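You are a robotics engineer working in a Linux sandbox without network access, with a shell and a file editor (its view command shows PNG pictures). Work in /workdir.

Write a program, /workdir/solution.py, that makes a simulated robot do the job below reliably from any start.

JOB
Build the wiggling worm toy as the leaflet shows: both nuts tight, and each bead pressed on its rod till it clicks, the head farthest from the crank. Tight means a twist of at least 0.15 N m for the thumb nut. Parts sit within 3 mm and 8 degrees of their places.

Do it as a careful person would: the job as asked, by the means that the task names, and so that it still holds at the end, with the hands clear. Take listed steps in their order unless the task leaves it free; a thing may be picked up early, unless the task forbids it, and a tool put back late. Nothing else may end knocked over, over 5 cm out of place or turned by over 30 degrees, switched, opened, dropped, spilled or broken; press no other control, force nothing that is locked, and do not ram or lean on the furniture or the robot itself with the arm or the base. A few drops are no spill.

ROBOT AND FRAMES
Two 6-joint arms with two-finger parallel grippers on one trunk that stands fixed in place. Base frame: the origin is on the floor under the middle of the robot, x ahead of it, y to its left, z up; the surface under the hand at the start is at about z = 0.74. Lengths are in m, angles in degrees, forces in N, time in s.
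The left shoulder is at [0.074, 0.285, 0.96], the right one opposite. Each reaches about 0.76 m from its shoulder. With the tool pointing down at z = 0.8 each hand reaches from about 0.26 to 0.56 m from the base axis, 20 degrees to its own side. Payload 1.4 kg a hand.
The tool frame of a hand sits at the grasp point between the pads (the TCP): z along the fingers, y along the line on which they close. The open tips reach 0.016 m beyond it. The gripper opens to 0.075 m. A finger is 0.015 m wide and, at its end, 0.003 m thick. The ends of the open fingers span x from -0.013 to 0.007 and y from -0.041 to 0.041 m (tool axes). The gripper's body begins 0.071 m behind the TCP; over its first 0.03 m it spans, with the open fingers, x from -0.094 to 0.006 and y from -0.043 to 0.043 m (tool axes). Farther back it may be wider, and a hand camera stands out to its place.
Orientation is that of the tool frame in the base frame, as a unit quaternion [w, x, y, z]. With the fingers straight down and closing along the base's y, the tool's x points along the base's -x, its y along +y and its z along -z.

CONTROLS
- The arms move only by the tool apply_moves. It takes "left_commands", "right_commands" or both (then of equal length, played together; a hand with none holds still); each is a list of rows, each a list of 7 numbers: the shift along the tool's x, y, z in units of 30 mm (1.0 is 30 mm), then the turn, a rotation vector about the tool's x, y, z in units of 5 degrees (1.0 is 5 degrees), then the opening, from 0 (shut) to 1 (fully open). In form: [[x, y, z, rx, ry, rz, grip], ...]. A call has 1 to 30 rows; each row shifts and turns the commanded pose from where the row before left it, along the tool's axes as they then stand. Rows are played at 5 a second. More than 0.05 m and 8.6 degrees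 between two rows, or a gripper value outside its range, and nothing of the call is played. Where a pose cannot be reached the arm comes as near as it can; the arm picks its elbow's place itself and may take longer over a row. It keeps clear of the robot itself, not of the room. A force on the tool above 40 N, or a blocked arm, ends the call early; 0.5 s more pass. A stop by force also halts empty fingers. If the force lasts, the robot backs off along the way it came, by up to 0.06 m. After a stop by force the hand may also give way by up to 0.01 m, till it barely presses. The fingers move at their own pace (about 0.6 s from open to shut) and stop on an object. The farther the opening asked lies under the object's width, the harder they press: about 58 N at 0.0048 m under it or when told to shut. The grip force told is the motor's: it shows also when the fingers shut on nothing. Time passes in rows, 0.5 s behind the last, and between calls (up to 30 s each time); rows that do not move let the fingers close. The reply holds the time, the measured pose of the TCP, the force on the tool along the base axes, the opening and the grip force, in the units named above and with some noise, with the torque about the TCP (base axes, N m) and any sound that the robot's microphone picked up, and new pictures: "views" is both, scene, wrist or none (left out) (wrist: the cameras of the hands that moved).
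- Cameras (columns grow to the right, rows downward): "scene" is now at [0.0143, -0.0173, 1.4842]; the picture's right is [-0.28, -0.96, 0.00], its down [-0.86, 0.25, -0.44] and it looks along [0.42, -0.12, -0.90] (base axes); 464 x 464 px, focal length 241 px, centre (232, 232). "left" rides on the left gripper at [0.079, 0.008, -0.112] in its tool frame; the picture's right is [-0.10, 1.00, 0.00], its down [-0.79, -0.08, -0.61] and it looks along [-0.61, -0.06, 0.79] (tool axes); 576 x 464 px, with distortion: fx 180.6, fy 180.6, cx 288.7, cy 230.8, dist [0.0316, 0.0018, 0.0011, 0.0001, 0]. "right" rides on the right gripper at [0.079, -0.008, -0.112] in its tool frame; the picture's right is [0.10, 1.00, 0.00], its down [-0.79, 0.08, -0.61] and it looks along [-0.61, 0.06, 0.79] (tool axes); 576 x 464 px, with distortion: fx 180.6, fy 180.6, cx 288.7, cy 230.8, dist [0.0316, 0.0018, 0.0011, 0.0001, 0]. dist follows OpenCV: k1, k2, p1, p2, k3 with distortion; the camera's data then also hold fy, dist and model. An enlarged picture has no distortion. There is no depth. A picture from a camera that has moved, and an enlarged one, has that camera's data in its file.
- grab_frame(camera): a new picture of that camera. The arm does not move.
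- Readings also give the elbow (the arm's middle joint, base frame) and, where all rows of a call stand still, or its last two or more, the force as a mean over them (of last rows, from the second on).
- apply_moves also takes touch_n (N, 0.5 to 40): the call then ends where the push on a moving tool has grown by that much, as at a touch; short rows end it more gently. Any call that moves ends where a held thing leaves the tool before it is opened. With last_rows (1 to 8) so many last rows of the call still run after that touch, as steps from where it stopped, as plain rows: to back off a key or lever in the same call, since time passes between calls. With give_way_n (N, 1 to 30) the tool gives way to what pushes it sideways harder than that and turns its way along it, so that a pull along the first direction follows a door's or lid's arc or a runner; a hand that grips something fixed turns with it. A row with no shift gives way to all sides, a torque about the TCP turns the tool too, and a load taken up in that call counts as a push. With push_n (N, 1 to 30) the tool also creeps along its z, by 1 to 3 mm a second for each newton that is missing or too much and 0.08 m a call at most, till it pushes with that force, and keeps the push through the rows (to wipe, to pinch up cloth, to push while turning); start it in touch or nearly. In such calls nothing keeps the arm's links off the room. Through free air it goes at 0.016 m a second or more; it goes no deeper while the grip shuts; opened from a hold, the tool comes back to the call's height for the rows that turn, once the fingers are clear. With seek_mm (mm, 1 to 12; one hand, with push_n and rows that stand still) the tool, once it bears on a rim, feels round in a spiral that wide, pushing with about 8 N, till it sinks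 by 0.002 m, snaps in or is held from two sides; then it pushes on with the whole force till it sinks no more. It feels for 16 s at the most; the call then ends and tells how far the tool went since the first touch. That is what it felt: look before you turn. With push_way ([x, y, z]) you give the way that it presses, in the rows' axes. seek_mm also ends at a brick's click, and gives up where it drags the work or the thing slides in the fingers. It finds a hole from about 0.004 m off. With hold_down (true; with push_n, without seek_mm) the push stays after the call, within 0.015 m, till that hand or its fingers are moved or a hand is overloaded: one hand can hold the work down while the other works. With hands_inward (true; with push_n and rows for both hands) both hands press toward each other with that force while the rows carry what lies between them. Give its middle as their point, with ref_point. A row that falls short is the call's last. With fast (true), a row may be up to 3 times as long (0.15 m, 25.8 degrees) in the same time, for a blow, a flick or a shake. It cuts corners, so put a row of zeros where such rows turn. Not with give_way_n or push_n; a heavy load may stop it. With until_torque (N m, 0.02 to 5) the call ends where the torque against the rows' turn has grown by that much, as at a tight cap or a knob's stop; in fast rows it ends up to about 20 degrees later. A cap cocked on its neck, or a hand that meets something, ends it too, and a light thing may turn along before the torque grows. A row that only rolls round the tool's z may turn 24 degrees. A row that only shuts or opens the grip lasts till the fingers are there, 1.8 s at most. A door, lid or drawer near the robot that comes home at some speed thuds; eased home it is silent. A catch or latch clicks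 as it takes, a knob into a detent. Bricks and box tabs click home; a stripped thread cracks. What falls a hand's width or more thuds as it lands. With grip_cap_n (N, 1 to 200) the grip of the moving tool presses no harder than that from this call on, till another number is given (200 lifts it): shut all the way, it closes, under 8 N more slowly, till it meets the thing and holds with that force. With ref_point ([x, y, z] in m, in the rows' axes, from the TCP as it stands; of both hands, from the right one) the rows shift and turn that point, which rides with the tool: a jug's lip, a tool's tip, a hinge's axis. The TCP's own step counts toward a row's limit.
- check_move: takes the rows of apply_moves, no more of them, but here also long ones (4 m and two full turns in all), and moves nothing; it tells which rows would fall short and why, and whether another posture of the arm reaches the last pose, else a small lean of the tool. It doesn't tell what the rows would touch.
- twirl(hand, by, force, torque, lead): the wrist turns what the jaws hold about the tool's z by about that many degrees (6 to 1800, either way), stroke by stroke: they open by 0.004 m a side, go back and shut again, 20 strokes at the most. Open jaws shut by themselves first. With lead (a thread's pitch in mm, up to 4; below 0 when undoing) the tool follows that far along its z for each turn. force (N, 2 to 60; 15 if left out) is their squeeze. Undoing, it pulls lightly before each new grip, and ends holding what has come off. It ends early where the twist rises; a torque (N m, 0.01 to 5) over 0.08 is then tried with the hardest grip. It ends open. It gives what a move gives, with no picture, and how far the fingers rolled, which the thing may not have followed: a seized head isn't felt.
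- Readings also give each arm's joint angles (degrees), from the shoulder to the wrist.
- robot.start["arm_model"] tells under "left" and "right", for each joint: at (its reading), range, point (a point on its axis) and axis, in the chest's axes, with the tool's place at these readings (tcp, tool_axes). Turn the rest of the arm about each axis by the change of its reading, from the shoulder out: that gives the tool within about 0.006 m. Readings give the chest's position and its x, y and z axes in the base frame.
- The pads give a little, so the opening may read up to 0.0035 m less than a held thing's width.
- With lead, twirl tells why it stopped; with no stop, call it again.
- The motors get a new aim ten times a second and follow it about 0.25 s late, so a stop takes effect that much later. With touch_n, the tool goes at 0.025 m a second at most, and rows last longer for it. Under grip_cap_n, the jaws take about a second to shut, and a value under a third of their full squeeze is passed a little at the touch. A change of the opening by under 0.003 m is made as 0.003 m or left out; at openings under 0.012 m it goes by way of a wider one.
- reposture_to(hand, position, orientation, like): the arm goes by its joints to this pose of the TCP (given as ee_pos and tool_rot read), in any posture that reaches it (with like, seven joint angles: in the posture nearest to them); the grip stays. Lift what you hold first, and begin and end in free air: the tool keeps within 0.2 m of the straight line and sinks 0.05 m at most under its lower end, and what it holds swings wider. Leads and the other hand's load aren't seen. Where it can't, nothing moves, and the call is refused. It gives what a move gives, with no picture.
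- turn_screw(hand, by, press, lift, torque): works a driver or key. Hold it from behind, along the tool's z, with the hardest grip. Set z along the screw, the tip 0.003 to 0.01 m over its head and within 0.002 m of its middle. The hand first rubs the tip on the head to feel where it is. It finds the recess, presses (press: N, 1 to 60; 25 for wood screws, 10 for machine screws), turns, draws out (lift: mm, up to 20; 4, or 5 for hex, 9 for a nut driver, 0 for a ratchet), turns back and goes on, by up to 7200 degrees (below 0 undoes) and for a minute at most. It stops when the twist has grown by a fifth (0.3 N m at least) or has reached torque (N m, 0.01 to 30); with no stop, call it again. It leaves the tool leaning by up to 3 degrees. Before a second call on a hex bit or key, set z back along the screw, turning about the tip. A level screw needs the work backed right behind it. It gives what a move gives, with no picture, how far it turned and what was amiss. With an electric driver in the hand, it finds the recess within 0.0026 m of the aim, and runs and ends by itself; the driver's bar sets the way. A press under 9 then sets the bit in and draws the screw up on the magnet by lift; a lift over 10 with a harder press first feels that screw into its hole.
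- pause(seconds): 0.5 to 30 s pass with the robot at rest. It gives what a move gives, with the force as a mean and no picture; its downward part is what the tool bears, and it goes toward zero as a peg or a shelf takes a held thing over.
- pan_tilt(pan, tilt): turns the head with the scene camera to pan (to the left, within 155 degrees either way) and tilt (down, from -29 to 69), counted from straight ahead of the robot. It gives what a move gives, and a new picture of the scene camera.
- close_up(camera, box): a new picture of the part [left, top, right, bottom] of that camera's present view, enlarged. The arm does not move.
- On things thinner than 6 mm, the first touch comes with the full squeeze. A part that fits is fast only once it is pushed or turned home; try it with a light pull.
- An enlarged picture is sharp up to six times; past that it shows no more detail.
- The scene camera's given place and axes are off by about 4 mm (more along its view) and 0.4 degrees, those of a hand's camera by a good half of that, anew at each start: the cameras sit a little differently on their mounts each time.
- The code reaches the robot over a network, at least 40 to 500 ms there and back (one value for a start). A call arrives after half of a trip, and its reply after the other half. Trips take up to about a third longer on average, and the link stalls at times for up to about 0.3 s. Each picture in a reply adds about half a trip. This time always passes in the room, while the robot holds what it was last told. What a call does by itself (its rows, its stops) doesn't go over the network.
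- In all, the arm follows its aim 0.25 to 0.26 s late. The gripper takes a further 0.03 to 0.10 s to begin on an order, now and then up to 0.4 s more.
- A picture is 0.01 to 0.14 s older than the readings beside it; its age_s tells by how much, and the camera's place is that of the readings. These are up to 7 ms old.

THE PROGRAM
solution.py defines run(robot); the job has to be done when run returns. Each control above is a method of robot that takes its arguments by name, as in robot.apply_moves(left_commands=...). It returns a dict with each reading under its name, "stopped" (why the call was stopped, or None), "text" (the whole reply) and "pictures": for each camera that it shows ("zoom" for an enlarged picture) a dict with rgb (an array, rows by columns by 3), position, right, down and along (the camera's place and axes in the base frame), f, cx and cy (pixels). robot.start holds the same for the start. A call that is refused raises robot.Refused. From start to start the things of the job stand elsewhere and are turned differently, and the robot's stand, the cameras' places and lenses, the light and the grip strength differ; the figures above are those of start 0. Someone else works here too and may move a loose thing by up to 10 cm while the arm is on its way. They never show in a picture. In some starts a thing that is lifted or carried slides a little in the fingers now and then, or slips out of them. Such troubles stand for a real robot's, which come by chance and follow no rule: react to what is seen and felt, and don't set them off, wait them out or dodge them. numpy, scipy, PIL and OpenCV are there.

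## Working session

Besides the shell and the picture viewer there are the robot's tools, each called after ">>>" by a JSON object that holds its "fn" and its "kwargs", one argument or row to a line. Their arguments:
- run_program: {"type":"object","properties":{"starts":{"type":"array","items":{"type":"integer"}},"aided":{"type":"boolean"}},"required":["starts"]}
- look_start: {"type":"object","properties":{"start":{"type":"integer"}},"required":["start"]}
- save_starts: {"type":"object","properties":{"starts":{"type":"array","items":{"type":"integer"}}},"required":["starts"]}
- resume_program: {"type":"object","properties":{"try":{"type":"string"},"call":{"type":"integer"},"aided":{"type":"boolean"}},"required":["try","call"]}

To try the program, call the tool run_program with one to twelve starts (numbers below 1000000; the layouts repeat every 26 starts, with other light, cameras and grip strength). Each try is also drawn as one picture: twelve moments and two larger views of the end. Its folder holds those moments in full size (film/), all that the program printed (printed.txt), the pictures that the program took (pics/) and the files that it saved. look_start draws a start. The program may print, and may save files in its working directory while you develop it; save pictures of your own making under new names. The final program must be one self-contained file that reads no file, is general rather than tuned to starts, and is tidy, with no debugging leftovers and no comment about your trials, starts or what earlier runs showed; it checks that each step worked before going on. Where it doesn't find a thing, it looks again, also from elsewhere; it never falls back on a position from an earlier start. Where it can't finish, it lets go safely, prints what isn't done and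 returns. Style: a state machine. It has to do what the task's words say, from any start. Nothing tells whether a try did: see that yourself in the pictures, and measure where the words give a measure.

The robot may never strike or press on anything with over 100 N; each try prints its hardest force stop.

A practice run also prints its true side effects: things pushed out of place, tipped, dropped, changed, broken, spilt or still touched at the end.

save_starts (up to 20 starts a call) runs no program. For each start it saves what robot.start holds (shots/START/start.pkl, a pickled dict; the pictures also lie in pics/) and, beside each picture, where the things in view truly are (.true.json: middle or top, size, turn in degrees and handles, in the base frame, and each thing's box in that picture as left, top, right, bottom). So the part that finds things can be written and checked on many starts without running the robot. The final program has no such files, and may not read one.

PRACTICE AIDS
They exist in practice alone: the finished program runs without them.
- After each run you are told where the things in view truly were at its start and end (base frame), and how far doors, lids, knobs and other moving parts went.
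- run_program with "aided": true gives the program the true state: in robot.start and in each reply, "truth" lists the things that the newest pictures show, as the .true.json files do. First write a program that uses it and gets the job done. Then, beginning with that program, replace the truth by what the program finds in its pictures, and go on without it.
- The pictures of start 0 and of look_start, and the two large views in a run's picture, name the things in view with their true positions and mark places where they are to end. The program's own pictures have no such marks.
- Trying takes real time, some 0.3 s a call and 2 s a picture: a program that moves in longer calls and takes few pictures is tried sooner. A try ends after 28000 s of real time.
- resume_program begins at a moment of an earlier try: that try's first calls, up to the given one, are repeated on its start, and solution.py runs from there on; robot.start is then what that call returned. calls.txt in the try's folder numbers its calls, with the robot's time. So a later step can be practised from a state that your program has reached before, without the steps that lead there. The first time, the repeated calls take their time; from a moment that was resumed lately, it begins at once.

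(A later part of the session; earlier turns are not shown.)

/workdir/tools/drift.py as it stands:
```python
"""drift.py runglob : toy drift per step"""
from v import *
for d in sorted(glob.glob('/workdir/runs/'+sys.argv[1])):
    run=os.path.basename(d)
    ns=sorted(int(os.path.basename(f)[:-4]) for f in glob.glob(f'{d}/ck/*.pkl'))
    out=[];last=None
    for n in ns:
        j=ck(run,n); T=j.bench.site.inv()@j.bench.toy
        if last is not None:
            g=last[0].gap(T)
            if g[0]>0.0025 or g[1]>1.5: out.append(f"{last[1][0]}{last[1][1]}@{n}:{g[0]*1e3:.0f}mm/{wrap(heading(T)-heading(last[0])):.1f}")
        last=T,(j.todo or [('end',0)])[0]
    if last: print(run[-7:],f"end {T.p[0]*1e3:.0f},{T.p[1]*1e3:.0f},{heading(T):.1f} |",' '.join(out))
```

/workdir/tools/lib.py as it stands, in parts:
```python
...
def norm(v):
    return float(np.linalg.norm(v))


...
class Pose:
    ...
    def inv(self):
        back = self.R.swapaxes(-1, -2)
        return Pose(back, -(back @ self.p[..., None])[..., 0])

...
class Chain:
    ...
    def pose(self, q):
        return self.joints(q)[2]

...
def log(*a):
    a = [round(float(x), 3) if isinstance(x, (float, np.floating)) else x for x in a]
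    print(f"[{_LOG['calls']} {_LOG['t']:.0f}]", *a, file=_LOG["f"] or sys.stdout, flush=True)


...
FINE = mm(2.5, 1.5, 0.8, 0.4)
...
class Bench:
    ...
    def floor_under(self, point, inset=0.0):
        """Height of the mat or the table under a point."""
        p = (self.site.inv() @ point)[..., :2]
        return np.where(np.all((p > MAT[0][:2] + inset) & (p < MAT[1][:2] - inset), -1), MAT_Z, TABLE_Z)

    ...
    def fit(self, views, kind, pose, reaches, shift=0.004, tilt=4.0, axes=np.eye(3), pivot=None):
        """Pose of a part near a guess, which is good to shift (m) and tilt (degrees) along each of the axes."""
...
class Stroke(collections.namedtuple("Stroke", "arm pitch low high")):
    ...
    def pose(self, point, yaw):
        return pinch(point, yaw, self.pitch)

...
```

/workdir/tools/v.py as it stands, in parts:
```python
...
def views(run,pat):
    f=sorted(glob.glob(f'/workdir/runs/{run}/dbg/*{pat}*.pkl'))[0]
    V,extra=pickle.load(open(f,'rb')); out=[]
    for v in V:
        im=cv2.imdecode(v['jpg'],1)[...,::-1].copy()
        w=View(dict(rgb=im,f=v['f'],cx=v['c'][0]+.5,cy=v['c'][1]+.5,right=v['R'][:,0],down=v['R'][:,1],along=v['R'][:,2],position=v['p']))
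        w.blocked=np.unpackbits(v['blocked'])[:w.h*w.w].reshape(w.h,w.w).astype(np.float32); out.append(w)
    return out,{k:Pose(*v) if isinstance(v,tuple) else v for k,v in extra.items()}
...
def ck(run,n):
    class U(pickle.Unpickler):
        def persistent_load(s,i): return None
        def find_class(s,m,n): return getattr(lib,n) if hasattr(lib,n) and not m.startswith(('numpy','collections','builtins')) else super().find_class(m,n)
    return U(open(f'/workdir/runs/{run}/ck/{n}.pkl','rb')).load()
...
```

View /workdir/v/a.png

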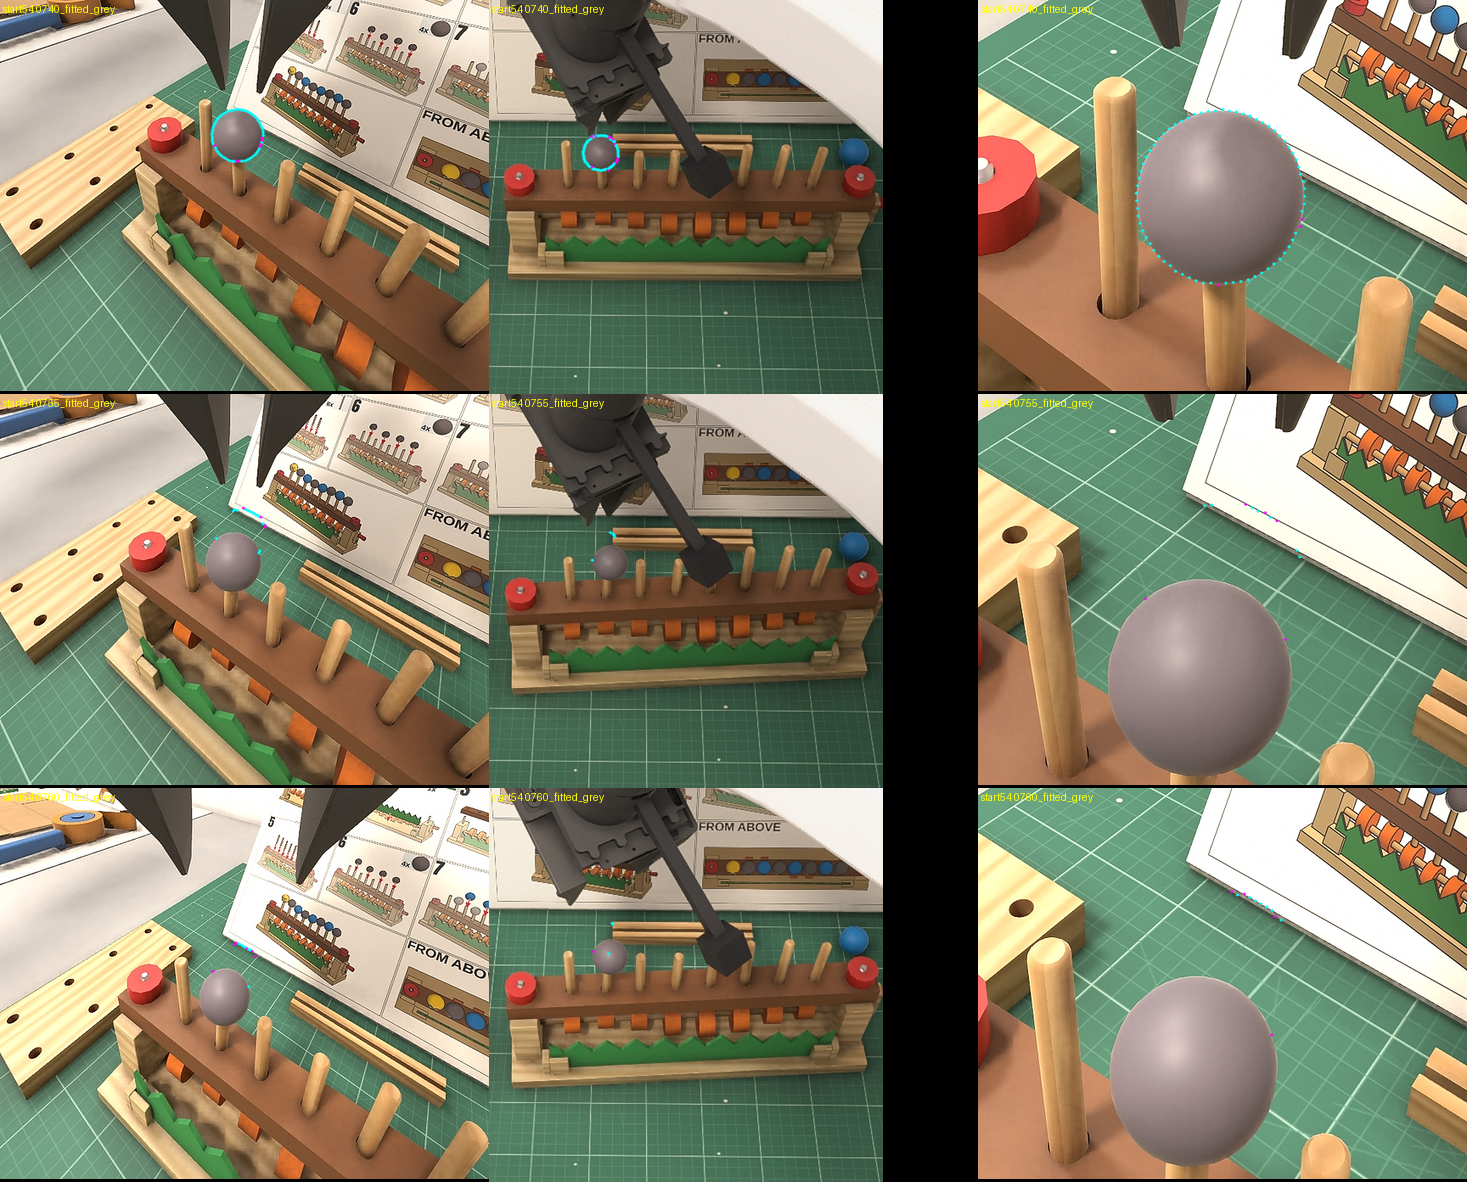

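```bash
cd /workdir && python3 tools/show.py 027_start69 1078_exam 1082_loose 1101_exam 1104_exam 1108_exam 1111_exam 1114_loose 1221_exam 1224_exam 1228_exam 1231_exam 1351_exam c=4 s=0.66 n=12 v=-1 m=0; cat src/bead.py; grep -E "tilt|hole" runs/027_start69/log.txt | sed -n 3,16p
```

```text
12


# ---------------------------------------------------------------- which way a bead lies
# A bead's hole opens along its -z, and the head looks along its -x. Rings on a bead: how far out, and radius.
BORE, MOUTH, PUPIL, WHITE = mm(11.15, 4.25), mm(12.4, 5.48), mm(15.05, 1.62), mm(14.43, 3.88)
EYES = np.array([turn(EZ, side) @ turn(EY, 18.2) @ -EX for side in (20.9, -20.9)])


def spread_ways(n):
    """Directions spread evenly all round."""
    z, a = np.linspace(-1, 1, n + 2)[1:-1], np.arange(n) * np.pi * (3 - np.sqrt(5))
    return np.c_[np.sqrt(1 - z * z) * np.cos(a), np.sqrt(1 - z * z) * np.sin(a), z]


def shown(view, middle, ways, least):
    """Which directions from a bead's middle face the camera by a least cosine, with no finger in between."""
    free = view.sample(view.project(middle + BEAD_R * ways), view.blocked) < 0.5
    return free & (ways @ unit(view.pose.p - middle) > least)


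def on_rings(view, image, middle, ways, out, radius):
    """Samples of an image on a ring round each of many directions from a bead's middle."""
    u = np.cross(ways, EZ)
    u /= np.linalg.norm(u, axis=1, keepdims=True)
    a = np.arange(12)[:, None] * np.pi / 6
    spokes = u[:, None] * np.cos(a) + np.cross(ways, u)[:, None] * np.sin(a)
    return view.sample(view.project(middle + out * ways[:, None] + radius * spokes), image)


def fit_marks(view, guess, ways, rings):
    """A bead's pose from rings round some of its own directions, or None where the view doesn't bear them out."""
    rows = np.vstack([ring(out * way, way, radius, 20) for way in ways for out, radius in rings])

    def shape(x, _):
        return placed(guess.turned(rot(x)), rows), np.repeat(shown(view, guess.p, ways @ guess.R.T, 0.28), 40)

    fit = Fit([view], shape, 0 * EZ, [0.08] * 3, mm(1.2, 0.8, 0.5, 0.4))
    log("   marks", np.degrees(fit.x), fit.share, fit.count)  # DEV
    return guess.turned(rot(fit.x)) if fit.share > 0.55 else None


def pose_by_hole(view, middle):
    """A bead's pose, if a view shows its hole."""
    ways, tone = spread_ways(3000), np.log(view.img.sum(2) + 20)
    ways = ways[shown(view, middle, ways, 0.3)]
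    around, within = (on_rings(view, tone, middle, ways, *size) for size in (mm(12, 7.2), mm(11.5, 3)))
    darker = np.sort(around - within, 1)[:, 2]
    log("   hole", darker.max(initial=0))  # DEV
    if darker.max(initial=0) < 0.15:
        return None
    return fit_marks(view, Pose(swing(-EZ, ways[np.argmax(darker)]), middle), -EZ[None], (BORE, MOUTH))


def pose_by_eyes(view, middle):
    """The pose of the head as it stands upright, if a view shows an eye."""
    spins = np.array([turn(EZ, yaw) @ turn(EY, nod) for yaw in range(0, 360, 2) for nod in (-6, -3, 0, 3, 6)])
    votes = np.zeros(len(spins))
    for ways in (spins @ eye for eye in EYES):
        pupil = on_rings(view, view.val, middle, ways, PUPIL[0], 0.0006).mean(1)
        white, tint = (on_rings(view, image, middle, ways, WHITE[0], 0.0028) for image in (view.val, view.sat))
        likeness = np.mean(tint < 0.5, 1) * np.clip(1.2 - pupil / (np.median(white, 1) + 0.01), 0, 1)
        votes += shown(view, middle, ways, 0.35) * (likeness - 0.3)
    log("   eyes", votes.max())  # DEV
    if votes.max() < 0.35:
        return None
    return fit_marks(view, Pose(spins[np.argmax(votes)], middle), EYES, (PUPIL, WHITE))
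[1071 1568]    hole 0.088
[1074 1574]    hole 0.157
[1078 1585]    hole 1.356
[1078 1585]    tilt 142.008 unseen 55
[1082 1599]    hole 0.037
[1101 1623]    hole 0.034
[1104 1628]    hole 0.025
[1108 1637]    hole 0.108
[1111 1641]    hole 0.023
[1111 1641]    tilt 0.0 unseen 57
[1114 1648]    hole 0.025
[1221 1768]    hole 0.024
[1224 1773]    hole 0.086
[1228 1783]    hole 0.084
```

View /workdir/v/a.png

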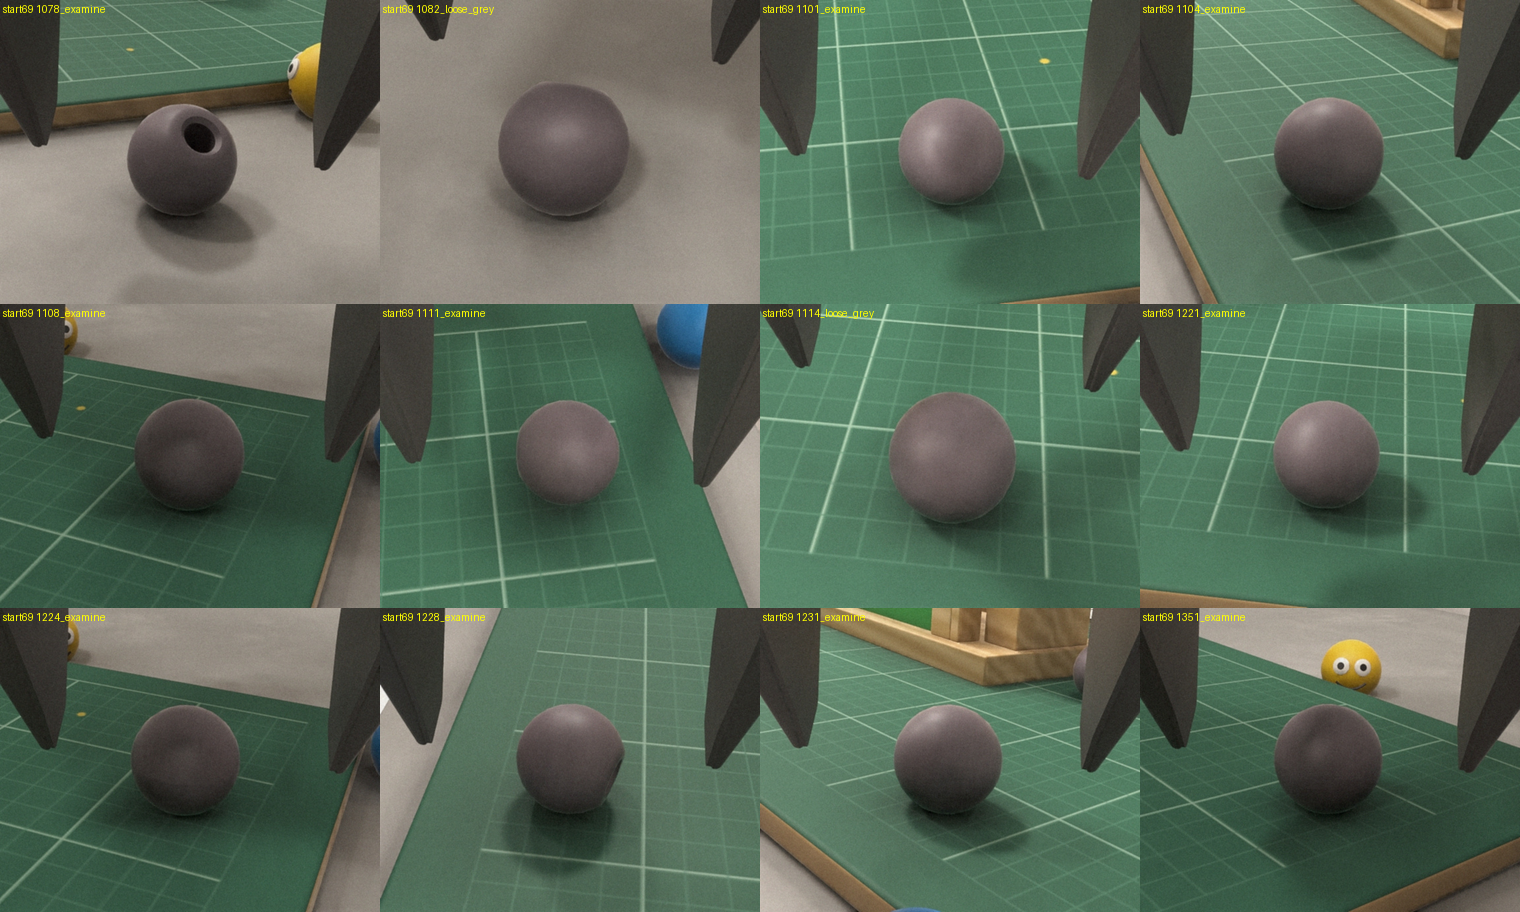

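```bash
cd /workdir
cat > tools/t.py <<'E'
from v import *
for d in sorted(glob.glob('/workdir/runs/027_*')):
    run=os.path.basename(d)
    fs=sorted(glob.glob(d+'/dbg/*_examine.pkl'))
    groups=[]
    for f in fs:
        n=int(os.path.basename(f)[:4]); V,e=views(run,os.path.basename(f)[:-4])
        if groups and n-groups[-1][-1][0]<6 and norm(groups[-1][-1][2]['pose'].p-e['pose'].p)<.01: groups[-1].append((n,V[0],e))
        else: groups.append([(n,V[0],e)])
    if not groups: continue
    ns=sorted(int(os.path.basename(f)[:-4]) for f in glob.glob(f'{d}/ck/*.pkl'))
    for g in groups:
        b=ck(run,max(n for n in ns if n<g[0][0])).bench
        part=min(b.parts,key=lambda p:norm(p.pose.p-g[0][2]['pose'].p))
        out=[]
        for k in range(1,len(g)+1):
            f=b.fit([x[1] for x in g[:k]],part.kind,g[0][2]['pose'],FINE,.004)
            out.append(f"{(f.pose.p[2]-b.floor_under(f.pose.p))*1e3:.2f}({f.error[2]*1e3:.2f},{f.share:.2f})")
        print(run[-2:],g[0][0],part.kind,(b.site.inv()@f.pose.p*1e3).round(),*out)
E
cd tools; python3 t.py; grep -h " tilt " ../runs/027_*/log.txt | awk '{printf "%s %s/%s; ",$1,$4,$6}'; cat ../src/fit.py | sed -n 60,126p
```

```text
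54 1034 grey [-124. -215.   12.] 12.75(1.18,0.85) 12.10(0.04,0.79) 12.08(0.04,0.79) 12.14(0.03,0.82)
54 1158 grey [-125. -216.   12.] 13.63(1.33,0.86) 12.19(0.04,0.81) 12.15(0.03,0.85) 12.17(0.03,0.83)
54 1287 grey [-123. -216.   12.] 13.54(1.18,0.72) 12.08(0.04,0.83) 12.08(0.03,0.81) 12.10(0.03,0.82)
65 1175 head [  13. -348.    3.] 13.23(0.87,0.68) 12.06(0.06,0.68) 12.07(0.04,0.67) 12.10(0.04,0.52)
65 1211 head [ -94. -139.   12.] 13.72(1.04,0.79) 12.16(0.05,0.66) 11.98(0.05,0.64) 12.09(0.03,0.62)
66 828 grey [ -19. -208.   12.] 13.42(0.85,0.86) 12.02(0.04,0.88) 12.04(0.03,0.89) 12.03(0.03,0.88)
66 862 grey [ -20. -208.   12.] 13.40(0.85,0.85) 12.01(0.06,0.85) 12.04(0.04,0.84) 12.06(0.03,0.78)
66 915 grey [-201. -347.    3.] 15.62(1.61,0.81) 11.74(0.05,0.65) 11.87(0.05,0.64) 12.25(0.04,0.71)
66 948 grey [-154.  109.   12.] 13.98(1.49,0.89) 12.23(0.04,0.86) 12.28(0.03,0.87)
66 999 grey [ -20. -208.   12.] 13.26(0.85,0.89) 11.99(0.04,0.87) 11.98(0.04,0.84) 11.99(0.03,0.82)
66 1032 grey [ -18. -209.   12.] 13.30(0.85,0.92) 11.98(0.04,0.86) 12.01(0.03,0.87) 12.02(0.03,0.82)
69 1071 grey [-129. -388.    4.] 14.80(1.19,0.74) 13.32(0.05,0.67) 13.43(0.04,0.51)
69 1101 grey [-156. -241.   13.] 15.20(1.37,0.89) 13.27(0.04,0.84) 13.25(0.03,0.84) 13.25(0.03,0.87)
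69 1221 grey [-156. -240.   13.] 14.98(1.21,0.86) 13.17(0.04,0.85) 13.21(0.03,0.81) 13.21(0.03,0.80)
69 1341 grey [-155. -241.   13.] 15.12(1.20,0.89) 13.24(0.04,0.83) 13.25(0.03,0.81) 13.25(0.03,0.77)
69 1467 grey [-156. -240.   13.] 14.96(1.37,0.85) 13.20(0.04,0.85) 13.21(0.03,0.81) 13.21(0.03,0.77)
69 1588 grey [-156. -241.   13.] 15.15(1.21,0.86) 13.25(0.04,0.85) 13.25(0.03,0.86) 13.25(0.03,0.78)
73 932 grey [ -52. -345.    3.] 13.29(0.98,0.92) 12.11(0.05,0.91)
73 942 grey [ -52. -346.    3.] 13.58(1.02,0.92) 12.02(0.04,0.89) 11.98(0.03,0.90) 12.03(0.03,0.90)
73 973 grey [-154.   61.   12.] 13.49(1.07,0.90) 12.42(0.04,0.86) 12.30(0.03,0.75) 12.18(0.03,0.77)
[884 0.0/260; [929 0.0/260; [974 0.0/260; [1019 0.0/260; [1045 0.0/55; [1168 0.0/50; [1298 0.0/55; [1185 0.0/59; [1222 0.0/35; [837 0.0/93; [871 0.0/98; [925 0.0/86; [1008 0.0/93; [1041 0.0/88; [1078 142.008/55; [1111 0.0/57; [1231 0.0/48; [1351 0.0/56; [1477 0.0/50; [1598 0.0/54; [951 0.0/60; [985 0.0/22; def find_edges(view, outline, reach, colour=None):
    """For each row of an outline the nearest clear edge within reach (m): place, normal and whether
    there is one. With a colour's mask, only edges count that have that colour on at least one side."""
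    X = outline[:, :3]
    uv = view.project(X)
    t = view.project(X + 1e-4 * outline[:, 3:]) - uv
    n = np.c_[t[:, 1], -t[:, 0]] / np.maximum(np.linalg.norm(t, axis=1, keepdims=True), 1e-9)
    span = np.clip(reach * view.scale(X), 2.0, 70.0)
    s = np.arange(-np.ceil(span.max()) - 4, np.ceil(span.max()) + 4.1, 0.5)
    at = uv[:, None] + s[:, None] * n[:, None]
    tone = np.sqrt(view.sample(at) + 4)
    slope = tone[:, 2:] - tone[:, :-2]
    rise = np.linalg.norm(slope[:, 7:-7], axis=2)
    sharp = np.minimum(rise, np.linalg.norm(slope[:, 7:-7] - (slope[:, :-14] + slope[:, 14:]) / 2, axis=2))
    mid = s[8:-8]
    peak = (rise >= np.roll(rise, 1, 1)) & (rise >= np.roll(rise, -1, 1)) & view.inside(at[:, 8:-8], 3)
    peak &= np.abs(mid) < span[:, None] - 0.4
    if colour is not None:
        own = view.sample(at, colour) > 0.5
        peak &= own[:, 13:-3] | own[:, 3:-13]
    score = np.minimum(sharp, 0.8 + 0.2 * sharp) * peak * (1 - 0.5 * (mid / span[:, None]) ** 2)
    i, k = np.arange(len(X)), np.clip(np.argmax(score, 1), 1, len(mid) - 2)
    a, b, c = rise[i, k - 1], rise[i, k], rise[i, k + 1]
    offset = mid[k] + 0.25 * np.clip((a - c) / np.minimum(a - 2 * b + c, -1e-6), -1, 1)
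    return uv + offset[:, None] * n, n, (score[i, k] > 0) & (sharp[i, k] > 0.2)


class Fit:
    """Fits the numbers x of a shape to edges in views. shape(x, view) gives its outline and which rows
    face the camera, sight(x, view, points) which of them nothing hides. x stays within about sigma of
    its first value. The search narrows over reaches (m)."""

    def __init__(self, views, shape, x, sigma, reaches, colour=None, sight=None):
        first, sigma = np.array(x, float), np.asarray(sigma, float)
        self.x = first.copy()
        masks = [colour(v).astype(np.float32) if colour else None for v in views]
        for reach in reaches:
            J, r, limit, self.marks, expected = [], [], [], [], 0
            for view, mask in zip(views, masks):
                outline, seen = shape(self.x, view)
                seen = seen & view.inside(view.project(outline[:, :3]), 4)
                if sight:
                    seen &= sight(self.x, view, outline[:, :3])
                if not seen.any():
                    continue
                expected += seen.sum()
                found, n, ok = find_edges(view, outline[seen], reach, mask)
                rows, found, n = np.nonzero(seen)[0][ok], found[ok], n[ok]
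                uv = view.project(outline[rows, :3])
                moved = [view.project(shape(self.x + d, view)[0][rows, :3]) for d in 1e-6 * np.eye(len(first))]
                J.append(np.stack([np.sum((m - uv) * n, 1) for m in moved], 1) / 1e-6)
                r.append(np.sum((uv - found) * n, 1))
                limit.append(np.clip(reach * view.scale(outline[rows, :3]), 1.6, 70.0))
                self.marks.append((view, rows, found))
            self.share, self.count, self.error = 0.0, 0, sigma
            if not sum(map(len, r)):
                return
            J, r, limit, step = np.vstack(J), np.concatenate(r), np.concatenate(limit), np.zeros(len(first))
            for k in (1.5, 1.0, 0.8, 0.6, 0.5, 0.5):
                w = tukey(r + J @ step, k * limit) / (0.5 * limit) ** 2
                info = J.T @ (J * w[:, None]) + np.diag(sigma ** -2)
                step = -np.linalg.solve(info, J.T @ (w * r) + (self.x - first) / sigma ** 2)
            self.x = self.x + step
            self.good = np.abs(r + J @ step) < 0.5 * limit
            self.count = int(self.good.sum())
            self.share = self.count / expected
            self.error = np.sqrt(np.diag(np.linalg.inv(info)))
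```

```bash
cd /workdir && grep -n -B6 -A3 "thud" runs/027_start*/log.txt | grep -v " look " | cut -c10-150 | sed 's/log.txt.[0-9]*.//' | head -24; cat > tools/stat.py <<'E'
"""stat.py runglob : calls and attempts per step"""
import sys,glob,re
for d in sorted(glob.glob('/workdir/runs/'+sys.argv[1])):
    out=[];cur=None;hov=0;n0=0;tr=0
    for l in open(d+'/log.txt'):
        m=re.match(r"\[(\d+) \d+\] (CHOOSE \[(?:\('(\w+)', (\d)\))?\]|END)",l)
        if m:
            key=(m[3] or '')[:2]+(m[4] or '')
            if key!=cur or m[2]=='END':
                if cur is not None: out.append(f"{cur}:{int(m[1])-n0}"+(f"x{hov}" if hov>1 else '')+'!'*tr)
                else: out.append(m[1])
                cur,hov,n0,tr=key,0,int(m[1]),0
        hov+=' hover ' in l; tr+='TROUBLE' in l
    print(d[-7:],' '.join(out),'=',n0)
E
mv tools/stat.py tools/steps.py; python3 tools/steps.py '027_*'; grep -h "inspect\|   face" runs/027_*/log.txt | cut -c1-200; grep -h "pressed" runs/027_*/log.txt | sed 's/  */ /g' | cut -d' ' -f4- | tr '\n' ';'
```

```text
start54/[1403 2065]    miss [ 1.31 -1.88 20.  ] entry 16.5
start54/[1404 2068]    miss [ 1.94  0.44 19.41] entry 16.5
start54/[1404 2068]    miss [ 1.94  0.44 19.41] entry 16.5
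start54/[1405 2070] TROUBLE Hindered("the part doesn't go in")
start54/[1405 2070] RECOVER 
start54/[1405 2070] GIVE_UP 
start54/[1407 2073]    TEXT heard: thud
start54/[1408 2074]    TEXT heard: thud
start54/[1409 2080] END [('grey', 1), ('grey', 3), ('grey', 5), ('grey', 7), ('blue', 2), ('blue', 4), ('blue', 6), ('head', 0)]
start52 50 ca0:35 ba0:36! nu0:161 nu1:172 ro7:30 ro6:36 ro5:32 ro4:33 ro3:31 ro2:38 ro1:28 ro0:32 gr1:53 gr3:49 gr5:68! gr7:139 = 1023
start54 39 ca0:29 ba0:32 nu0:188!! nu1:165 ro7:30 ro6:31 ro5:32 ro4:35 ro3:30 ro2:31 ro1:31 ro0:30 gr1:706x36!!!!!! = 1409
start56 31 ca0:202 = 233
start58 31 ca0:762x28!!!!! = 793
start60 63 ca0:34 ba0:33 nu0:270! nu1:258!!!!!!!!!!!!!! = 658
start61 44 ca0:114!! = 158
start65 39 ca0:42 ba0:38 nu0:181x2 nu1:217 ro7:30 ro6:35 ro5:31 ro4:31 ro3:32 ro2:31 ro1:32 ro0:35 gr1:49 gr3:55 gr5:53 gr7:51 bl2:86x3 bl4:52 bl6:52 he0:141x4 :62 = 1375
start66 44 ca0:28 ba0:32 nu0:161 nu1:169 ro7:34 ro6:32 ro5:32 ro4:30 ro3:49x2 ro2:29 ro1:32 ro0:33 gr1:49 gr3:48 gr5:288!!! gr7:49 = 1139
start69 31 ca0:279x8!!!! ba0:29 nu0:159 nu1:165 ro7:30 ro6:35 ro5:30 ro4:48x2 ro3:33 ro2:30 ro1:30 ro0:29 gr1:55 gr3:48 gr5:675x35!!!!! = 1706
start70 31 ca0:62! = 93
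start73 31 ca0:90 ba0:34 nu0:195x2 nu1:158 ro7:31 ro6:35 ro5:34 ro4:34 ro3:29 ro2:33 ro1:30 ro0:31 gr1:66x2 gr3:48 gr5:50 gr7:108 bl2:98x4 bl4:46 bl6:51 he0:53 :50 = 1335
start77 42 ca0:27 ba0:32 nu0:160 nu1:140 = 401
[1316 2003]    inspect [] phase 0.751 face 96.278 sway [4.38 1.38 5.81 1.98 4.31 4.92 4.66 3.63] toy [30.7  -8.24  0.  ] -13.944
[1320 2012]    face True 97.144
[1331 2026]    face True 75.732
[1342 2042]    face True 56.028
[1351 2054]    face True 35.603
[1362 2070]    face True 15.513
[1372 2083]    face True 0.053
[1375 2090]    inspect [] phase 0.751 face 0.11 sway [2.32 1.38 5.83 2.43 4.47 5.48 4.58 2.58] toy [30.68 -8.24  0.  ] -13.932
[1288 1602]    inspect [] phase 2.667 face 180 sway [2.94 2.27 4.66 2.88 5.91 2.63 3.06 2.97] toy [-3.    2.21  0.  ] -0.11
[1292 1610]    face True -134.52
[1302 1624]    face True -81.892
[1313 1639]    face True -32.394
[1323 1650]    face True -6.867
[1332 1660]    face True 0.626
[1335 1666]    inspect [] phase 2.667 face 0.885 sway [3.78 2.59 4.76 3.08 4.95 2.81 3.26 3.58] toy [-2.97  2.18  0.  ] -0.106
16 [ 0.33 0.17 -5.05] [-1.4 -1.1 14.3] snap;12 [-4.91 3.43 -5.6 ] [-0.8 0.1 13.3] snap;12 [ 3.67 1.13 -32.06] [5.5 2.7 2.2] ;10 [-2.59 -1.69 -3.88] [-0.3 0. 9.5] snap;10 [ 0.73 -1.07 -22.03] [-1. -1.5 0.4] ;10 [-2.86 2.13 -3.49] [ 0.6 -0.5 10.4] snap;16 [ 1.37 2.43 -6.39] [-0.7 -0.7 13.2] snap;16 [ -7.33 -3.97 -10.49] [-0.7 -1. 16.5] snap;12 [-1.33 -1.78 -6.01] [-3.5 -2.4 9.7] snap;16 [-4.5 1.07 -7.68] [-3.2 -0.1 14.4] snap;12 [ -2.5 3.04 -11.25] [-1.2 -0.2 9.4] snap;14 [-0.59 -0.18 -7.99] [ 2. 2.2 13.2] snap;16 [ 2.62 0.93 -6.29] [-2.6 -0.2 13.5] snap;14 [-0.56 -0.22 -5.86] [-1.6 1.6 14. ] snap;10 [-0.28 -0.02 -5.02] [ 1.1 -1.4 10.9] snap;10 [ 1.24 -0.42 -3.69] [-0.2 -0.2 9.6] snap;12 [-1.78 0.52 -5.52] [ 0.3 0.3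 12.3] snap;10 [-1.24 -0.83 -5.43] [ 1.6 0.3 10. ] snap;10 [ 2.1 0.06 -10.76] [-1.5 -1.3 3.4] snap;10 [ 0.05 -0.73 -4.79] [-0.1 0.8 10.1] snap;10 [-1.42 -1.15 -4.37] [ 1.5 -0.7 8.4] snap;12 [-1.68 -0.9 -4.82] [-2.7 -0.5 10.6] snap;14 [ 3.2 1.74 -8.01] [ 2.1 0.9 12.1] snap;12 [ 0.3 0.08 -5.72] [-1.1 -0.4 11.6] snap;10 [ 1.41 0.91 -4.32] [0. 0. 9.] snap;14 [ 0.38 0.12 -6.58] [-4.2 -2.3 11. ] snap;
```

```bash
cd /workdir && cat src/view.py; sed -n 1,58p src/fit.py; cat tools/ed.py
```

```text
# ---------------------------------------------------------------- pictures
MAT_Z, TABLE_Z, GRID = 0.749, 0.740, 0.05
WARM_WHITE = vec(1.07, 1, 0.93)  # the tint that grey things are given, whatever a camera's colour cast


class View:
    """An enlarged (pinhole) picture and its camera's pose: x right, y down, z along the view."""

    def __init__(self, picture, gain=1.0):
        self.rgb = np.clip(np.asarray(picture["rgb"]) * gain + 0.5, 0, 255).astype(np.uint8)
        self.h, self.w = self.rgb.shape[:2]
        self.f = float(picture["f"])
        self.c = vec(picture["cx"], picture["cy"]) - 0.5
        u, _, vt = np.linalg.svd(np.array([picture[k] for k in ("right", "down", "along")]).T)
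        self.told = Pose(u @ vt, picture["position"])
        self.pose = self.told
        self.img = cv2.GaussianBlur(self.rgb.astype(np.float32), (0, 0), 0.7)
        self.hue, self.sat, self.val = cv2.split(cv2.cvtColor(self.img / 255, cv2.COLOR_RGB2HSV))
        self.blocked = np.zeros((self.h, self.w), np.float32)

    def project(self, X):
        c = (np.asarray(X, float) - self.pose.p) @ self.pose.R
        return self.f * c[..., :2] / np.maximum(c[..., 2:], 1e-4) + self.c

    def rays(self, uv):
        xy = (np.asarray(uv, float) - self.c) / self.f
        d = np.concatenate([xy, np.ones_like(xy[..., :1])], -1) @ self.pose.R.T
        return d / np.linalg.norm(d, axis=-1, keepdims=True)

    def on_level(self, uv, z):
        d = self.rays(uv)
        return self.pose.p + d * (z - self.pose.p[2]) / np.minimum(d[..., 2:], -1e-3)

    def scale(self, X):
        """Pixels per metre at a point."""
        return self.f / np.maximum((np.asarray(X) - self.pose.p) @ self.pose.R[:, 2], 1e-3)

    def inside(self, uv, margin=2.0):
        uv = np.asarray(uv)
        return np.all((uv >= margin) & (uv <= vec(self.w, self.h) - 1 - margin), -1)

    def sample(self, uv, image=None):
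        image = self.img if image is None else image
        uv = np.clip(uv, 0, vec(self.w, self.h) - 1.001)
        i = uv.astype(int)
        x, y, fx, fy = i[..., 0], i[..., 1], (uv - i)[..., 0], (uv - i)[..., 1]
        if image.ndim == 3:
            fx, fy = fx[..., None], fy[..., None]
        return ((image[y, x] * (1 - fx) + image[y, x + 1] * fx) * (1 - fy)
                + (image[y + 1, x] * (1 - fx) + image[y + 1, x + 1] * fx) * fy)

    def plan(self, centre, half, step, image=None):
        """The picture laid out on a level plane: rows run along -x, columns along -y."""
        a, b = (np.arange(h, -h, -step) for h in half)
        X = np.stack(np.broadcast_arrays(a[:, None], b[None, :], 0.0), -1) + centre
        uv = self.project(X)
        return self.sample(uv, image), self.inside(uv), X

    def block(self, points):
        """Marks what a convex piece of the robot with these corners hides."""
        hull = cv2.convexHull(np.clip(self.project(points), -2e4, 2e4).round().astype(np.int32))
        cv2.fillConvexPoly(self.blocked, hull, 1.0)
        cv2.polylines(self.blocked, [hull], True, 1.0, 7)

    def mat_mask(self):
        return (self.hue > 118) & (self.hue < 185) & (self.sat > 0.16) & (self.sat < 0.62) & (self.val > 0.1)


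class Camera:
    def __init__(self, robot, name):
        picture = robot.start["pictures"][name]
        self.robot, self.name, self.first = robot, name, View(picture)
        grey = self.first.img[(self.first.val > 0.15) & (self.first.val < 0.92) & ~self.first.mat_mask()] + 0.1
        self.gain = WARM_WHITE / np.median(grey / grey[:, 1:2], 0)

    def view(self, way, focal):
        """An enlarged picture with about this focal length, round a direction in the camera's axes."""
        size = vec(self.first.w, self.first.h)
        half = size / 2 * np.clip(self.first.f / focal, 1 / 6, 0.98)
        middle = self.first.c + self.first.f * way[:2] / max(way[2], 0.2 * norm(way))
        middle = np.clip(middle, half + 1, size - half - 1)
        box = [round(float(x), 2) for x in (*(middle - half), *(middle + half))]
        return View(self.robot.close_up(camera=self.name, box=box)["pictures"]["zoom"], self.gain)


def shrink(mask, n):
    return cv2.erode(mask.astype(np.uint8), cv2.getStructuringElement(cv2.MORPH_ELLIPSE, (2 * n + 1,) * 2)) > 0


def grow(mask, n):
    return ~shrink(~mask, n)


def grid_points(view):
    """Points on the mat's printed lines: places, normals (pixels) and how much ink they hold."""
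    ok = shrink(grow(shrink(view.mat_mask(), 1), 3), 7)
    grey = np.log(view.img[..., 0] + view.img[..., 1] + view.img[..., 2] + 10)
    g = cv2.GaussianBlur(grey, (0, 0), 1.1)
    gx, gy = (cv2.Sobel(g, -1, *k, scale=0.125) for k in ((1, 0), (0, 1)))
    xx, yy, xy = (cv2.Sobel(g, -1, *k, scale=0.25) for k in ((2, 0), (0, 2), (1, 1)))
    curve = np.hypot((xx - yy) / 2, xy) - (xx + yy) / 2
    a, b = (cv2.GaussianBlur(t, (0, 0), 2.5) for t in (2 * gx * gy, gx * gx - gy * gy))
    power = cv2.GaussianBlur(gx * gx + gy * gy, (0, 0), 2.5)
    theta = np.arctan2(a, b) / 2
    nx, ny = np.cos(theta), np.sin(theta)
    t = (gx * nx + gy * ny) / np.maximum(curve, 1e-6)
    ok &= (np.abs(t) < 0.6) & (curve > 0.012) & (np.hypot(a, b) > 0.6 * power)
    ok[:4], ok[-4:], ok[:, :4], ok[:, -4:] = False, False, False, False
    v, u = np.nonzero(ok)
    n = np.stack([nx[v, u], ny[v, u]], 1).astype(float)
    uv = np.stack([u, v], 1) + t[v, u, None] * n
    ink = view.sample(uv, g) - np.maximum(view.sample(uv + 3.5 * n, g), view.sample(uv - 3.5 * n, g))
    keep = np.nonzero(ink > max(0.045, 0.45 * np.percentile(ink, 90)))[0] if len(ink) else []
    keep = keep[::1 + len(keep) // 2500]
    return uv[keep], n[keep], ink[keep]


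def tukey(r, limit):
    return np.clip(1 - (r / limit) ** 2, 0, None) ** 2


def fit_grid(views, mat, guess, spread=0.02, twist=8.0):
    """Pose of a camera from the mat's grid in its views, near a guess that is good to spread (m) and
    twist (degrees). Gives the pose and its information matrix (shift, turn), or None."""
    rays, planes, focal = [], [], []
    for view in views:
        uv, n, _ = grid_points(view)
        d = np.c_[(uv - view.c) / view.f, np.ones(len(uv))]
        rays.append(d)
        planes.append(np.c_[n, -np.sum(n * d[:, :2], 1)])
        focal.append(np.full(len(uv), view.f))
    rays, planes, focal = np.vstack(rays), np.vstack(planes), np.concatenate(focal)
    start = mat.inv() @ guess
    R, p = start.R, start.p.copy()
    low = (rays @ R[2]) / np.linalg.norm(rays, axis=1) < -0.35
    rays, planes, focal = rays[low], planes[low], focal[low]
    if len(rays) < 80:
        return None
    planes = planes / np.linalg.norm(planes, axis=1, keepdims=True)
    index = np.arange(len(rays))
    for limit in (0.25, 0.18, 0.12, 0.08, 0.06, 0.05):
        n = planes @ R.T
        along = np.argmin(np.abs(n[:, :2]), 1)
        r, J = n[index, along], np.cross(n, np.eye(3)[along])
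        if twist < 1.5:
            break
        w = tukey(r, limit) / 0.1 ** 2
        hold = np.radians(twist) ** -2
        R = rot(-np.linalg.solve(J.T @ (J * w[:, None]) + hold * np.eye(3),
                                 J.T @ (w * r) + hold * rotvec(R @ start.R.T))) @ R
    keep = np.abs(r) < 0.08
    rays, across, focal = rays[keep], 1 - along[keep], focal[keep]
    if min(np.sum(across == 0), np.sum(across == 1)) < 25:
        return None
    index = np.arange(len(rays))
    d = rays @ R.T
    slope = -d[index, across] / d[:, 2]
    bins, found = 50, []
    offsets = wrap(-(np.arange(bins) + 0.5) * GRID / bins, GRID)
    kernel = np.fft.rfft(np.exp(-0.5 * (wrap(np.arange(bins), bins) / 1.2) ** 2))
    for dz in np.arange(-spread * 1.5, spread * 1.5 + 1e-9, min(p[2] / 150, spread / 2)):
        shift, score = vec(0, 0, dz), 0.0
        for k in (0, 1):
            phase = (p[k] + (p[2] + dz) * slope[across == k]) % GRID
            votes = np.fft.irfft(np.fft.rfft(np.histogram(phase, bins, (0, GRID))[0]) * kernel, bins)
            votes *= np.exp(-0.1 * (offsets / spread) ** 2)
            shift[k], score = offsets[np.argmax(votes)], score + votes.max()
        found.append((score * np.exp(-0.03 * (dz / spread) ** 2), shift))
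    p = p + max(found, key=lambda f: f[0])[1]
    hold = np.diag([spread ** -2] * 3 + [np.radians(twist) ** -2] * 3)
    line = np.eye(3)[1 - across]
    for limit in (10, 7, 5, 3.5, 2.5, 1.5, 1.2, 1.0):
        d = rays @ R.T
        to = np.tile(-p, (len(d), 1))
        to[index, across] += GRID * np.round((p[across] - p[2] * d[index, across] / d[:, 2]) / GRID)
        n = np.cross(to, line)
        gain = focal / np.linalg.norm((n @ R)[:, :2], axis=1)
        r = gain * np.sum(n * d, 1)
        J = gain[:, None] * np.c_[-np.cross(line, d), np.cross(d, n)]
        w = tukey(r, limit)
        info = J.T @ (J * w[:, None])
        step = -np.linalg.solve(info + hold, J.T @ (w * r) + hold @ np.r_[p - start.p, rotvec(R @ start.R.T)])
        p, R = p + step[:3], rot(step[3:]) @ R
    good = np.abs(r) < 0.8
    fit_grid.last = (len(r), good.mean(), np.std(r[good]), np.sum(good & (across == 0)), np.sum(good & (across == 1)))  # DEV
    if good.mean() < 0.5 or min(np.sum(good & (across == 0)), np.sum(good & (across == 1))) < 25:
        return None
    return mat @ Pose(R, p), info


# ---------------------------------------------------------------- fitting shapes to pictures
# An outline is an array of rows: a point on a visible edge, then the edge's direction there.
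def edge(a, b, step=0.003):
    n = int(np.clip(round(norm(np.subtract(b, a)) / step), 3, 40)) if step < 1 else int(step)
    s = (np.arange(n) + 0.8) / (n + 0.6)
    return np.c_[np.outer(1 - s, a) + np.outer(s, b), np.tile(unit(np.subtract(b, a)), (n, 1))]


def ring(centre, axis, radius, n=24):
    u = unit(np.cross(axis, EX if abs(unit(axis)[0]) < 0.9 else EY))
    v = np.cross(unit(axis), u)
    a = np.arange(n)[:, None] * 2 * np.pi / n
    return np.c_[centre + radius * (np.cos(a) * u + np.sin(a) * v), np.cos(a) * v - np.sin(a) * u]


def ball_outline(centre, radius, eye, n=72):
    k = (radius / norm(centre - eye)) ** 2
    return ring(centre + k * (eye - centre), eye - centre, radius * np.sqrt(1 - k), n)


def flanks(a, b, radius, eye, n=20):
    """The two sides of a cylinder from a to b."""
    side = radius * unit(np.cross(b - a, a - eye))
    return np.vstack([edge(a + side, b + side, n), edge(b - side, a - side, n)])


def box_edges(lo, hi, counts=(8, 8, 4)):
    rows = []
    for k in range(3):
        for i in (lo, hi):
            for j in (lo, hi):
                a = np.roll([lo[k], i[(k + 1) % 3], j[(k + 2) % 3]], k)
                rows.append(edge(a, a + (hi[k] - lo[k]) * np.eye(3)[k], counts[k]))
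    return np.vstack(rows)


def behind(points, eye, boxes, pad=-0.0003):
    """Which points the boxes (low corner, high corner) hide from the eye."""
    d = eye - points
    d = np.where(np.abs(d) < 1e-9, 1e-9, d)
    hidden = np.zeros(len(points), bool)
    for lo, hi in boxes:
        a, b = (np.subtract(lo, pad) - points) / d, (np.add(hi, pad) - points) / d
        hidden |= np.maximum(np.minimum(a, b).max(1), 0) < np.minimum(np.maximum(a, b).min(1), 1)
    return hidden


def behind_ball(points, eye, middle, radius):
    d = eye - points
    share = np.clip(np.sum((middle - points) * d, 1) / np.sum(d * d, 1), 0, 1)
    return np.linalg.norm(points + share[:, None] * d - middle, axis=1) < radius


def placed(pose, outline):
    return np.c_[pose @ outline[:, :3], outline[:, 3:] @ pose.R.T]

def sub(f,a,b,n=1):
    f='/workdir/src/'+f+'.py'; s=open(f).read(); assert a in s,(f,a); open(f,'w').write(s.replace(a,b,n))
def between(f,a,b,new):
    """replace from a up to (not including) b"""
    f='/workdir/src/'+f+'.py'; s=open(f).read(); i=s.index(a); j=s.index(b,i+1) if b else len(s); open(f,'w').write(s[:i]+new+s[j:])
```

```bash
cd /workdir && ls runs/027_start65 runs/027_start65/film; ls runs/027_start65/pics | tail -3; tools/l1 027_start69 31 310 " look | miss | toy |stroke left|placed|twist|find" 150 | cut -c1-3000; echo;  tools/l1 027_start73 31 121 " look | miss | toy |stroke left|placed|twist" 150 | cut -c1-2000
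```

```text
runs/027_start65:
calls.txt
ck
dbg
film
film.png
log.txt
pics
printed.txt
solution.py

runs/027_start65/film:
00_0s.png
01_60s.png
02_114s.png
03_202s.png
04_323s.png
05_503s.png
06_731s.png
07_905s.png
08_1118s.png
09_1449s.png
10_1780s.png
11_2091s.png
995_zoom.png
998_zoom.json
998_zoom.png
31 CHOOSE [('card', 0)]; 31 APPROACH ; 31 plan right 5.074 at [100.03 -0.11 2.95] [19. 71. 40. 51. 68. -71.] pitch [27.49 10.49] ; 34 seen card [-0.01 -0.35 0.11] [0.02 0.39 -0.02] 0.646 239; 34 TAKE ; 38 seen card [0.11 -0.6 -0.64] [-0.67 -0.86 -0.07] 0.572 95; 41 gripped 2.4 [-0.01 1.16 -1.42] 54.7; 44 in hand [-0.71 0.76 1.04] [-0.33 -0.25 -0.07] -0.001 0.333 35 0.375; 44 INSERT ; 49 in hand [0.27 0.13 -0.18] [-2.65 1.52 1.3] 0.023 0.638 201 0.63; 52 hover [-0.01 -0.55 24.62] [-0.9 -0.54 25.07]; 69 in hand [0.39 0.04 -0.35] [0.07 -0.18 -0.13] -0.002 0.634 194 0.633; 74 hover [-1.12 -0.08 23.83] [-0.29 -0.09 24.43]; 89 in hand [-0.5 -0. -0.47] [0. 0.14 -0.05] -0.001 0.657 199 0.657; 94 hover [-1.09 -0.14 25.56] [-0.93 -0.14 25.4]; 110 in hand [0.19 0.01 0.1] [0.05 -0.11 0.01] 0.0 0.649 196 0.649; 113 hover [-0.64 0.33 25.68] [0.05 0.32 25.36]; 130 in hand [-0.25 -0.06 -0.14] [-0.08 -0. 0.08] 0.001 0.627 192 0.627; 135 hover [0.13 -0.53 23.76] [0.38 -0.54 24.47]; 152 in hand [-2.41 0.04 0.94] [0.12 -1.61 -0.12] -0.002 0.487 127 0.644; 157 hover [-0.72 1.05 24.04] [-0.79 1.05 24.43]; 174 in hand [-0.22 -0.05 -0.01] [0.03 -0.35 0.03] 0.001 0.649 198 0.567; 179 hover [-0.48 -0.96 24.73] [-0.39 -0.96 24.94]; 193 TROUBLE Hindered("the part doesn't go in"); 193 RECOVER ; 193 SET_DOWN ; 196 in hand [-0.72 -0.39 -0.38] [-0.39 0.61 0.49] 0.009 0.449 35 0.729; 199 down [0.09 -0.55 8.62]; 203 down [1.47 1.38 10.59]; 207 down [1.48 0.93 10.08]; 210 down [1.52 0.54 10.25]; 213 down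 [1.8 0.68 10.4]; 213 TROUBLE Hindered("the part can't be set down"); 213 RECOVER ; 213 SET_DOWN ; 216 in hand [-0.03 0.44 -0.] [-0.41 0.1 0.11] 0.002 0.822 106 0.822; 220 down [0.58 0.99 9.12]; 223 down [2.45 0.64 10.23]; 227 down [2.24 0.86 9.82]; 231 down [-0.02 0.29 8.75]; 235 down [1.67 1.68 10.07]; 235 TROUBLE Hindered("the part can't be set down"); 235 RECOVER ; 235 SET_DOWN ; 238 in hand [0.27 -0.05 0.08] [0.07 0.45 -0.02] -0.0 0.829 107 0.829; 242 down [0.15 1.35 9.29]; 246 down [1.97 1.01 10.48]; 250 down [0.87 -0.47 10.01]; 254 down [2.93 -0.89 10.51]; 258 down [2.67 -0.01 10.56]; 258 TROUBLE Hindered("the part can't be set down"); 258 RECOVER ; 258 SET_DOWN ; 261 in hand [0.16 0.01 0.05] [-0.04 0.23 0.03] 0.0 0.829 107 0.822; 265 down [0.64 0.49 9.03]; 269 down [0.67 -0.36 4.17]; 271 CHOOSE [('card', 0)]; 271 APPROACH ; 272 plan left 4.867 at [101.91 -1.66 7.31] [29. 71. 42. 33. 69. -62.] pitch [31.63 -20.3] ; 276 seen card [-1.02 -3.39 0.2] [-2.7 6.24 0.26] 0.293 113; 276 CHOOSE [('card', 0)]; 276 APPROACH ; 278 plan right 5.191 at [100.84 0.46 3.07] [17. 70. 43. 48. 62. -72.] pitch [33.43 9.89] ; 281 seen card [0.06 -0.15 -0.01] [-0.01 -0.16 -0.05] 0.559 209; 281 TAKE ; 284 seen card [-0.26 -0.16 0.74] [0.06 -2.29 -0.04] 0.693 79; 288 gripped 2.2 [-0.23 1.15 0.25] 55.5; 291 in hand [-0.4 -0.01 -0.2] [-0.1 0.47 -0.08] -0.001 0.833 105 0.696; 291 INSERT ; 295 in hand [0.27 0.14 1.25] [0.1 -0.5 -0.21] -0.004 0.721 233 0.731; 299 hover [-1.23 -0.47 24.15] [-0.62 -0.49 24.

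31 CHOOSE [('card', 0)]; 31 APPROACH ; 31 plan right 5.185 at [100.08 -0.17 2.92] [17. 69. 44. 47. 61. -71.] pitch [33.35 10.53] ; 34 seen card [0.06 -0.11 0.1] [0.05 0.53 -0.05] 0.567 212; 34 TAKE ; 38 seen card [0.48 -1.09 -0.06] [-0.58 -0.98 -0.14] 0.38 57; 38 find card [0.37]; 39 CHOOSE [('card', 0)]; 39 APPROACH ; 39 plan right 5.114 at [100.73 -0.84 2.93] [18. 70. 40. 50. 67. -70.] pitch [27.42 11.18] ; 42 seen card [-0.02 0.7 -0.13] [-0.18 -0.35 0.13] 0.257 95; 42 find card [0.3]; 42 CHOOSE [('card', 0)]; 42 SEARCH ; 51 find card [0.6]; 53 find card [0.54]; 55 find card [0.48]; 57 find card [0.]; 59 find card [0.]; 61 find card [0.]; 63 find card [0.56]; 65 find card [0.59]; 67 find card [0.62]; 70 find card [0.63]; 72 find card [0.59]; 74 find card [0.49]; 74 missing ['card']; 74 CHOOSE [('card', 0)]; 74 SEARCH ; 83 find card [0.6]; 83 missing []; 83 CHOOSE [('card', 0)]; 83 APPROACH ; 83 plan right 5.163 at [100.67 0.08 3.06] [17. 68. 45. 46. 61. -71.] pitch [33.29 11.05] ; 86 seen card [-0.03 -0.24 0.13] [-0.07 -4.82 -0.06] 0.618 168; 86 TAKE ; 89 seen card [-0.05 -0.29 0.11] [-0.13 -0.25 -0.04] 0.623 96; 92 gripped 2.2 [-0.65 0.6 1.85] 58.9; 95 in hand [-1.14 0.37 -0.41] [-0.33 1.11 -0.] -0.0 0.786 103 0.682; 95 INSERT ; 99 in hand [-1.7 -0.07 -0.09] [0.1 -0.85 -0.01] -0.0 0.731 237 0.74; 103 hover [-0.92 -0.29 23.87] [-1.2 -0.28 24.7]; 117 in hand [0.07 -0.42 0.16] [0.4 0.06 -0.29] -0.005 0.688 190 0.686; 117 RELEASE ; 121 seen card [0.29 0.54 -0.07] [0.1 -0.03 0.01] 0.759 284; 121 CHOOSE [('card', 0)]; 121 CHOOSE [('bar', 0)]; 121 APPROACH ; 121 plan right 1.651 at [-146.12 0.22 9.13] [35. 34. 112. 21. 73. -53.] pitch [22. 1.02] ; 
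```

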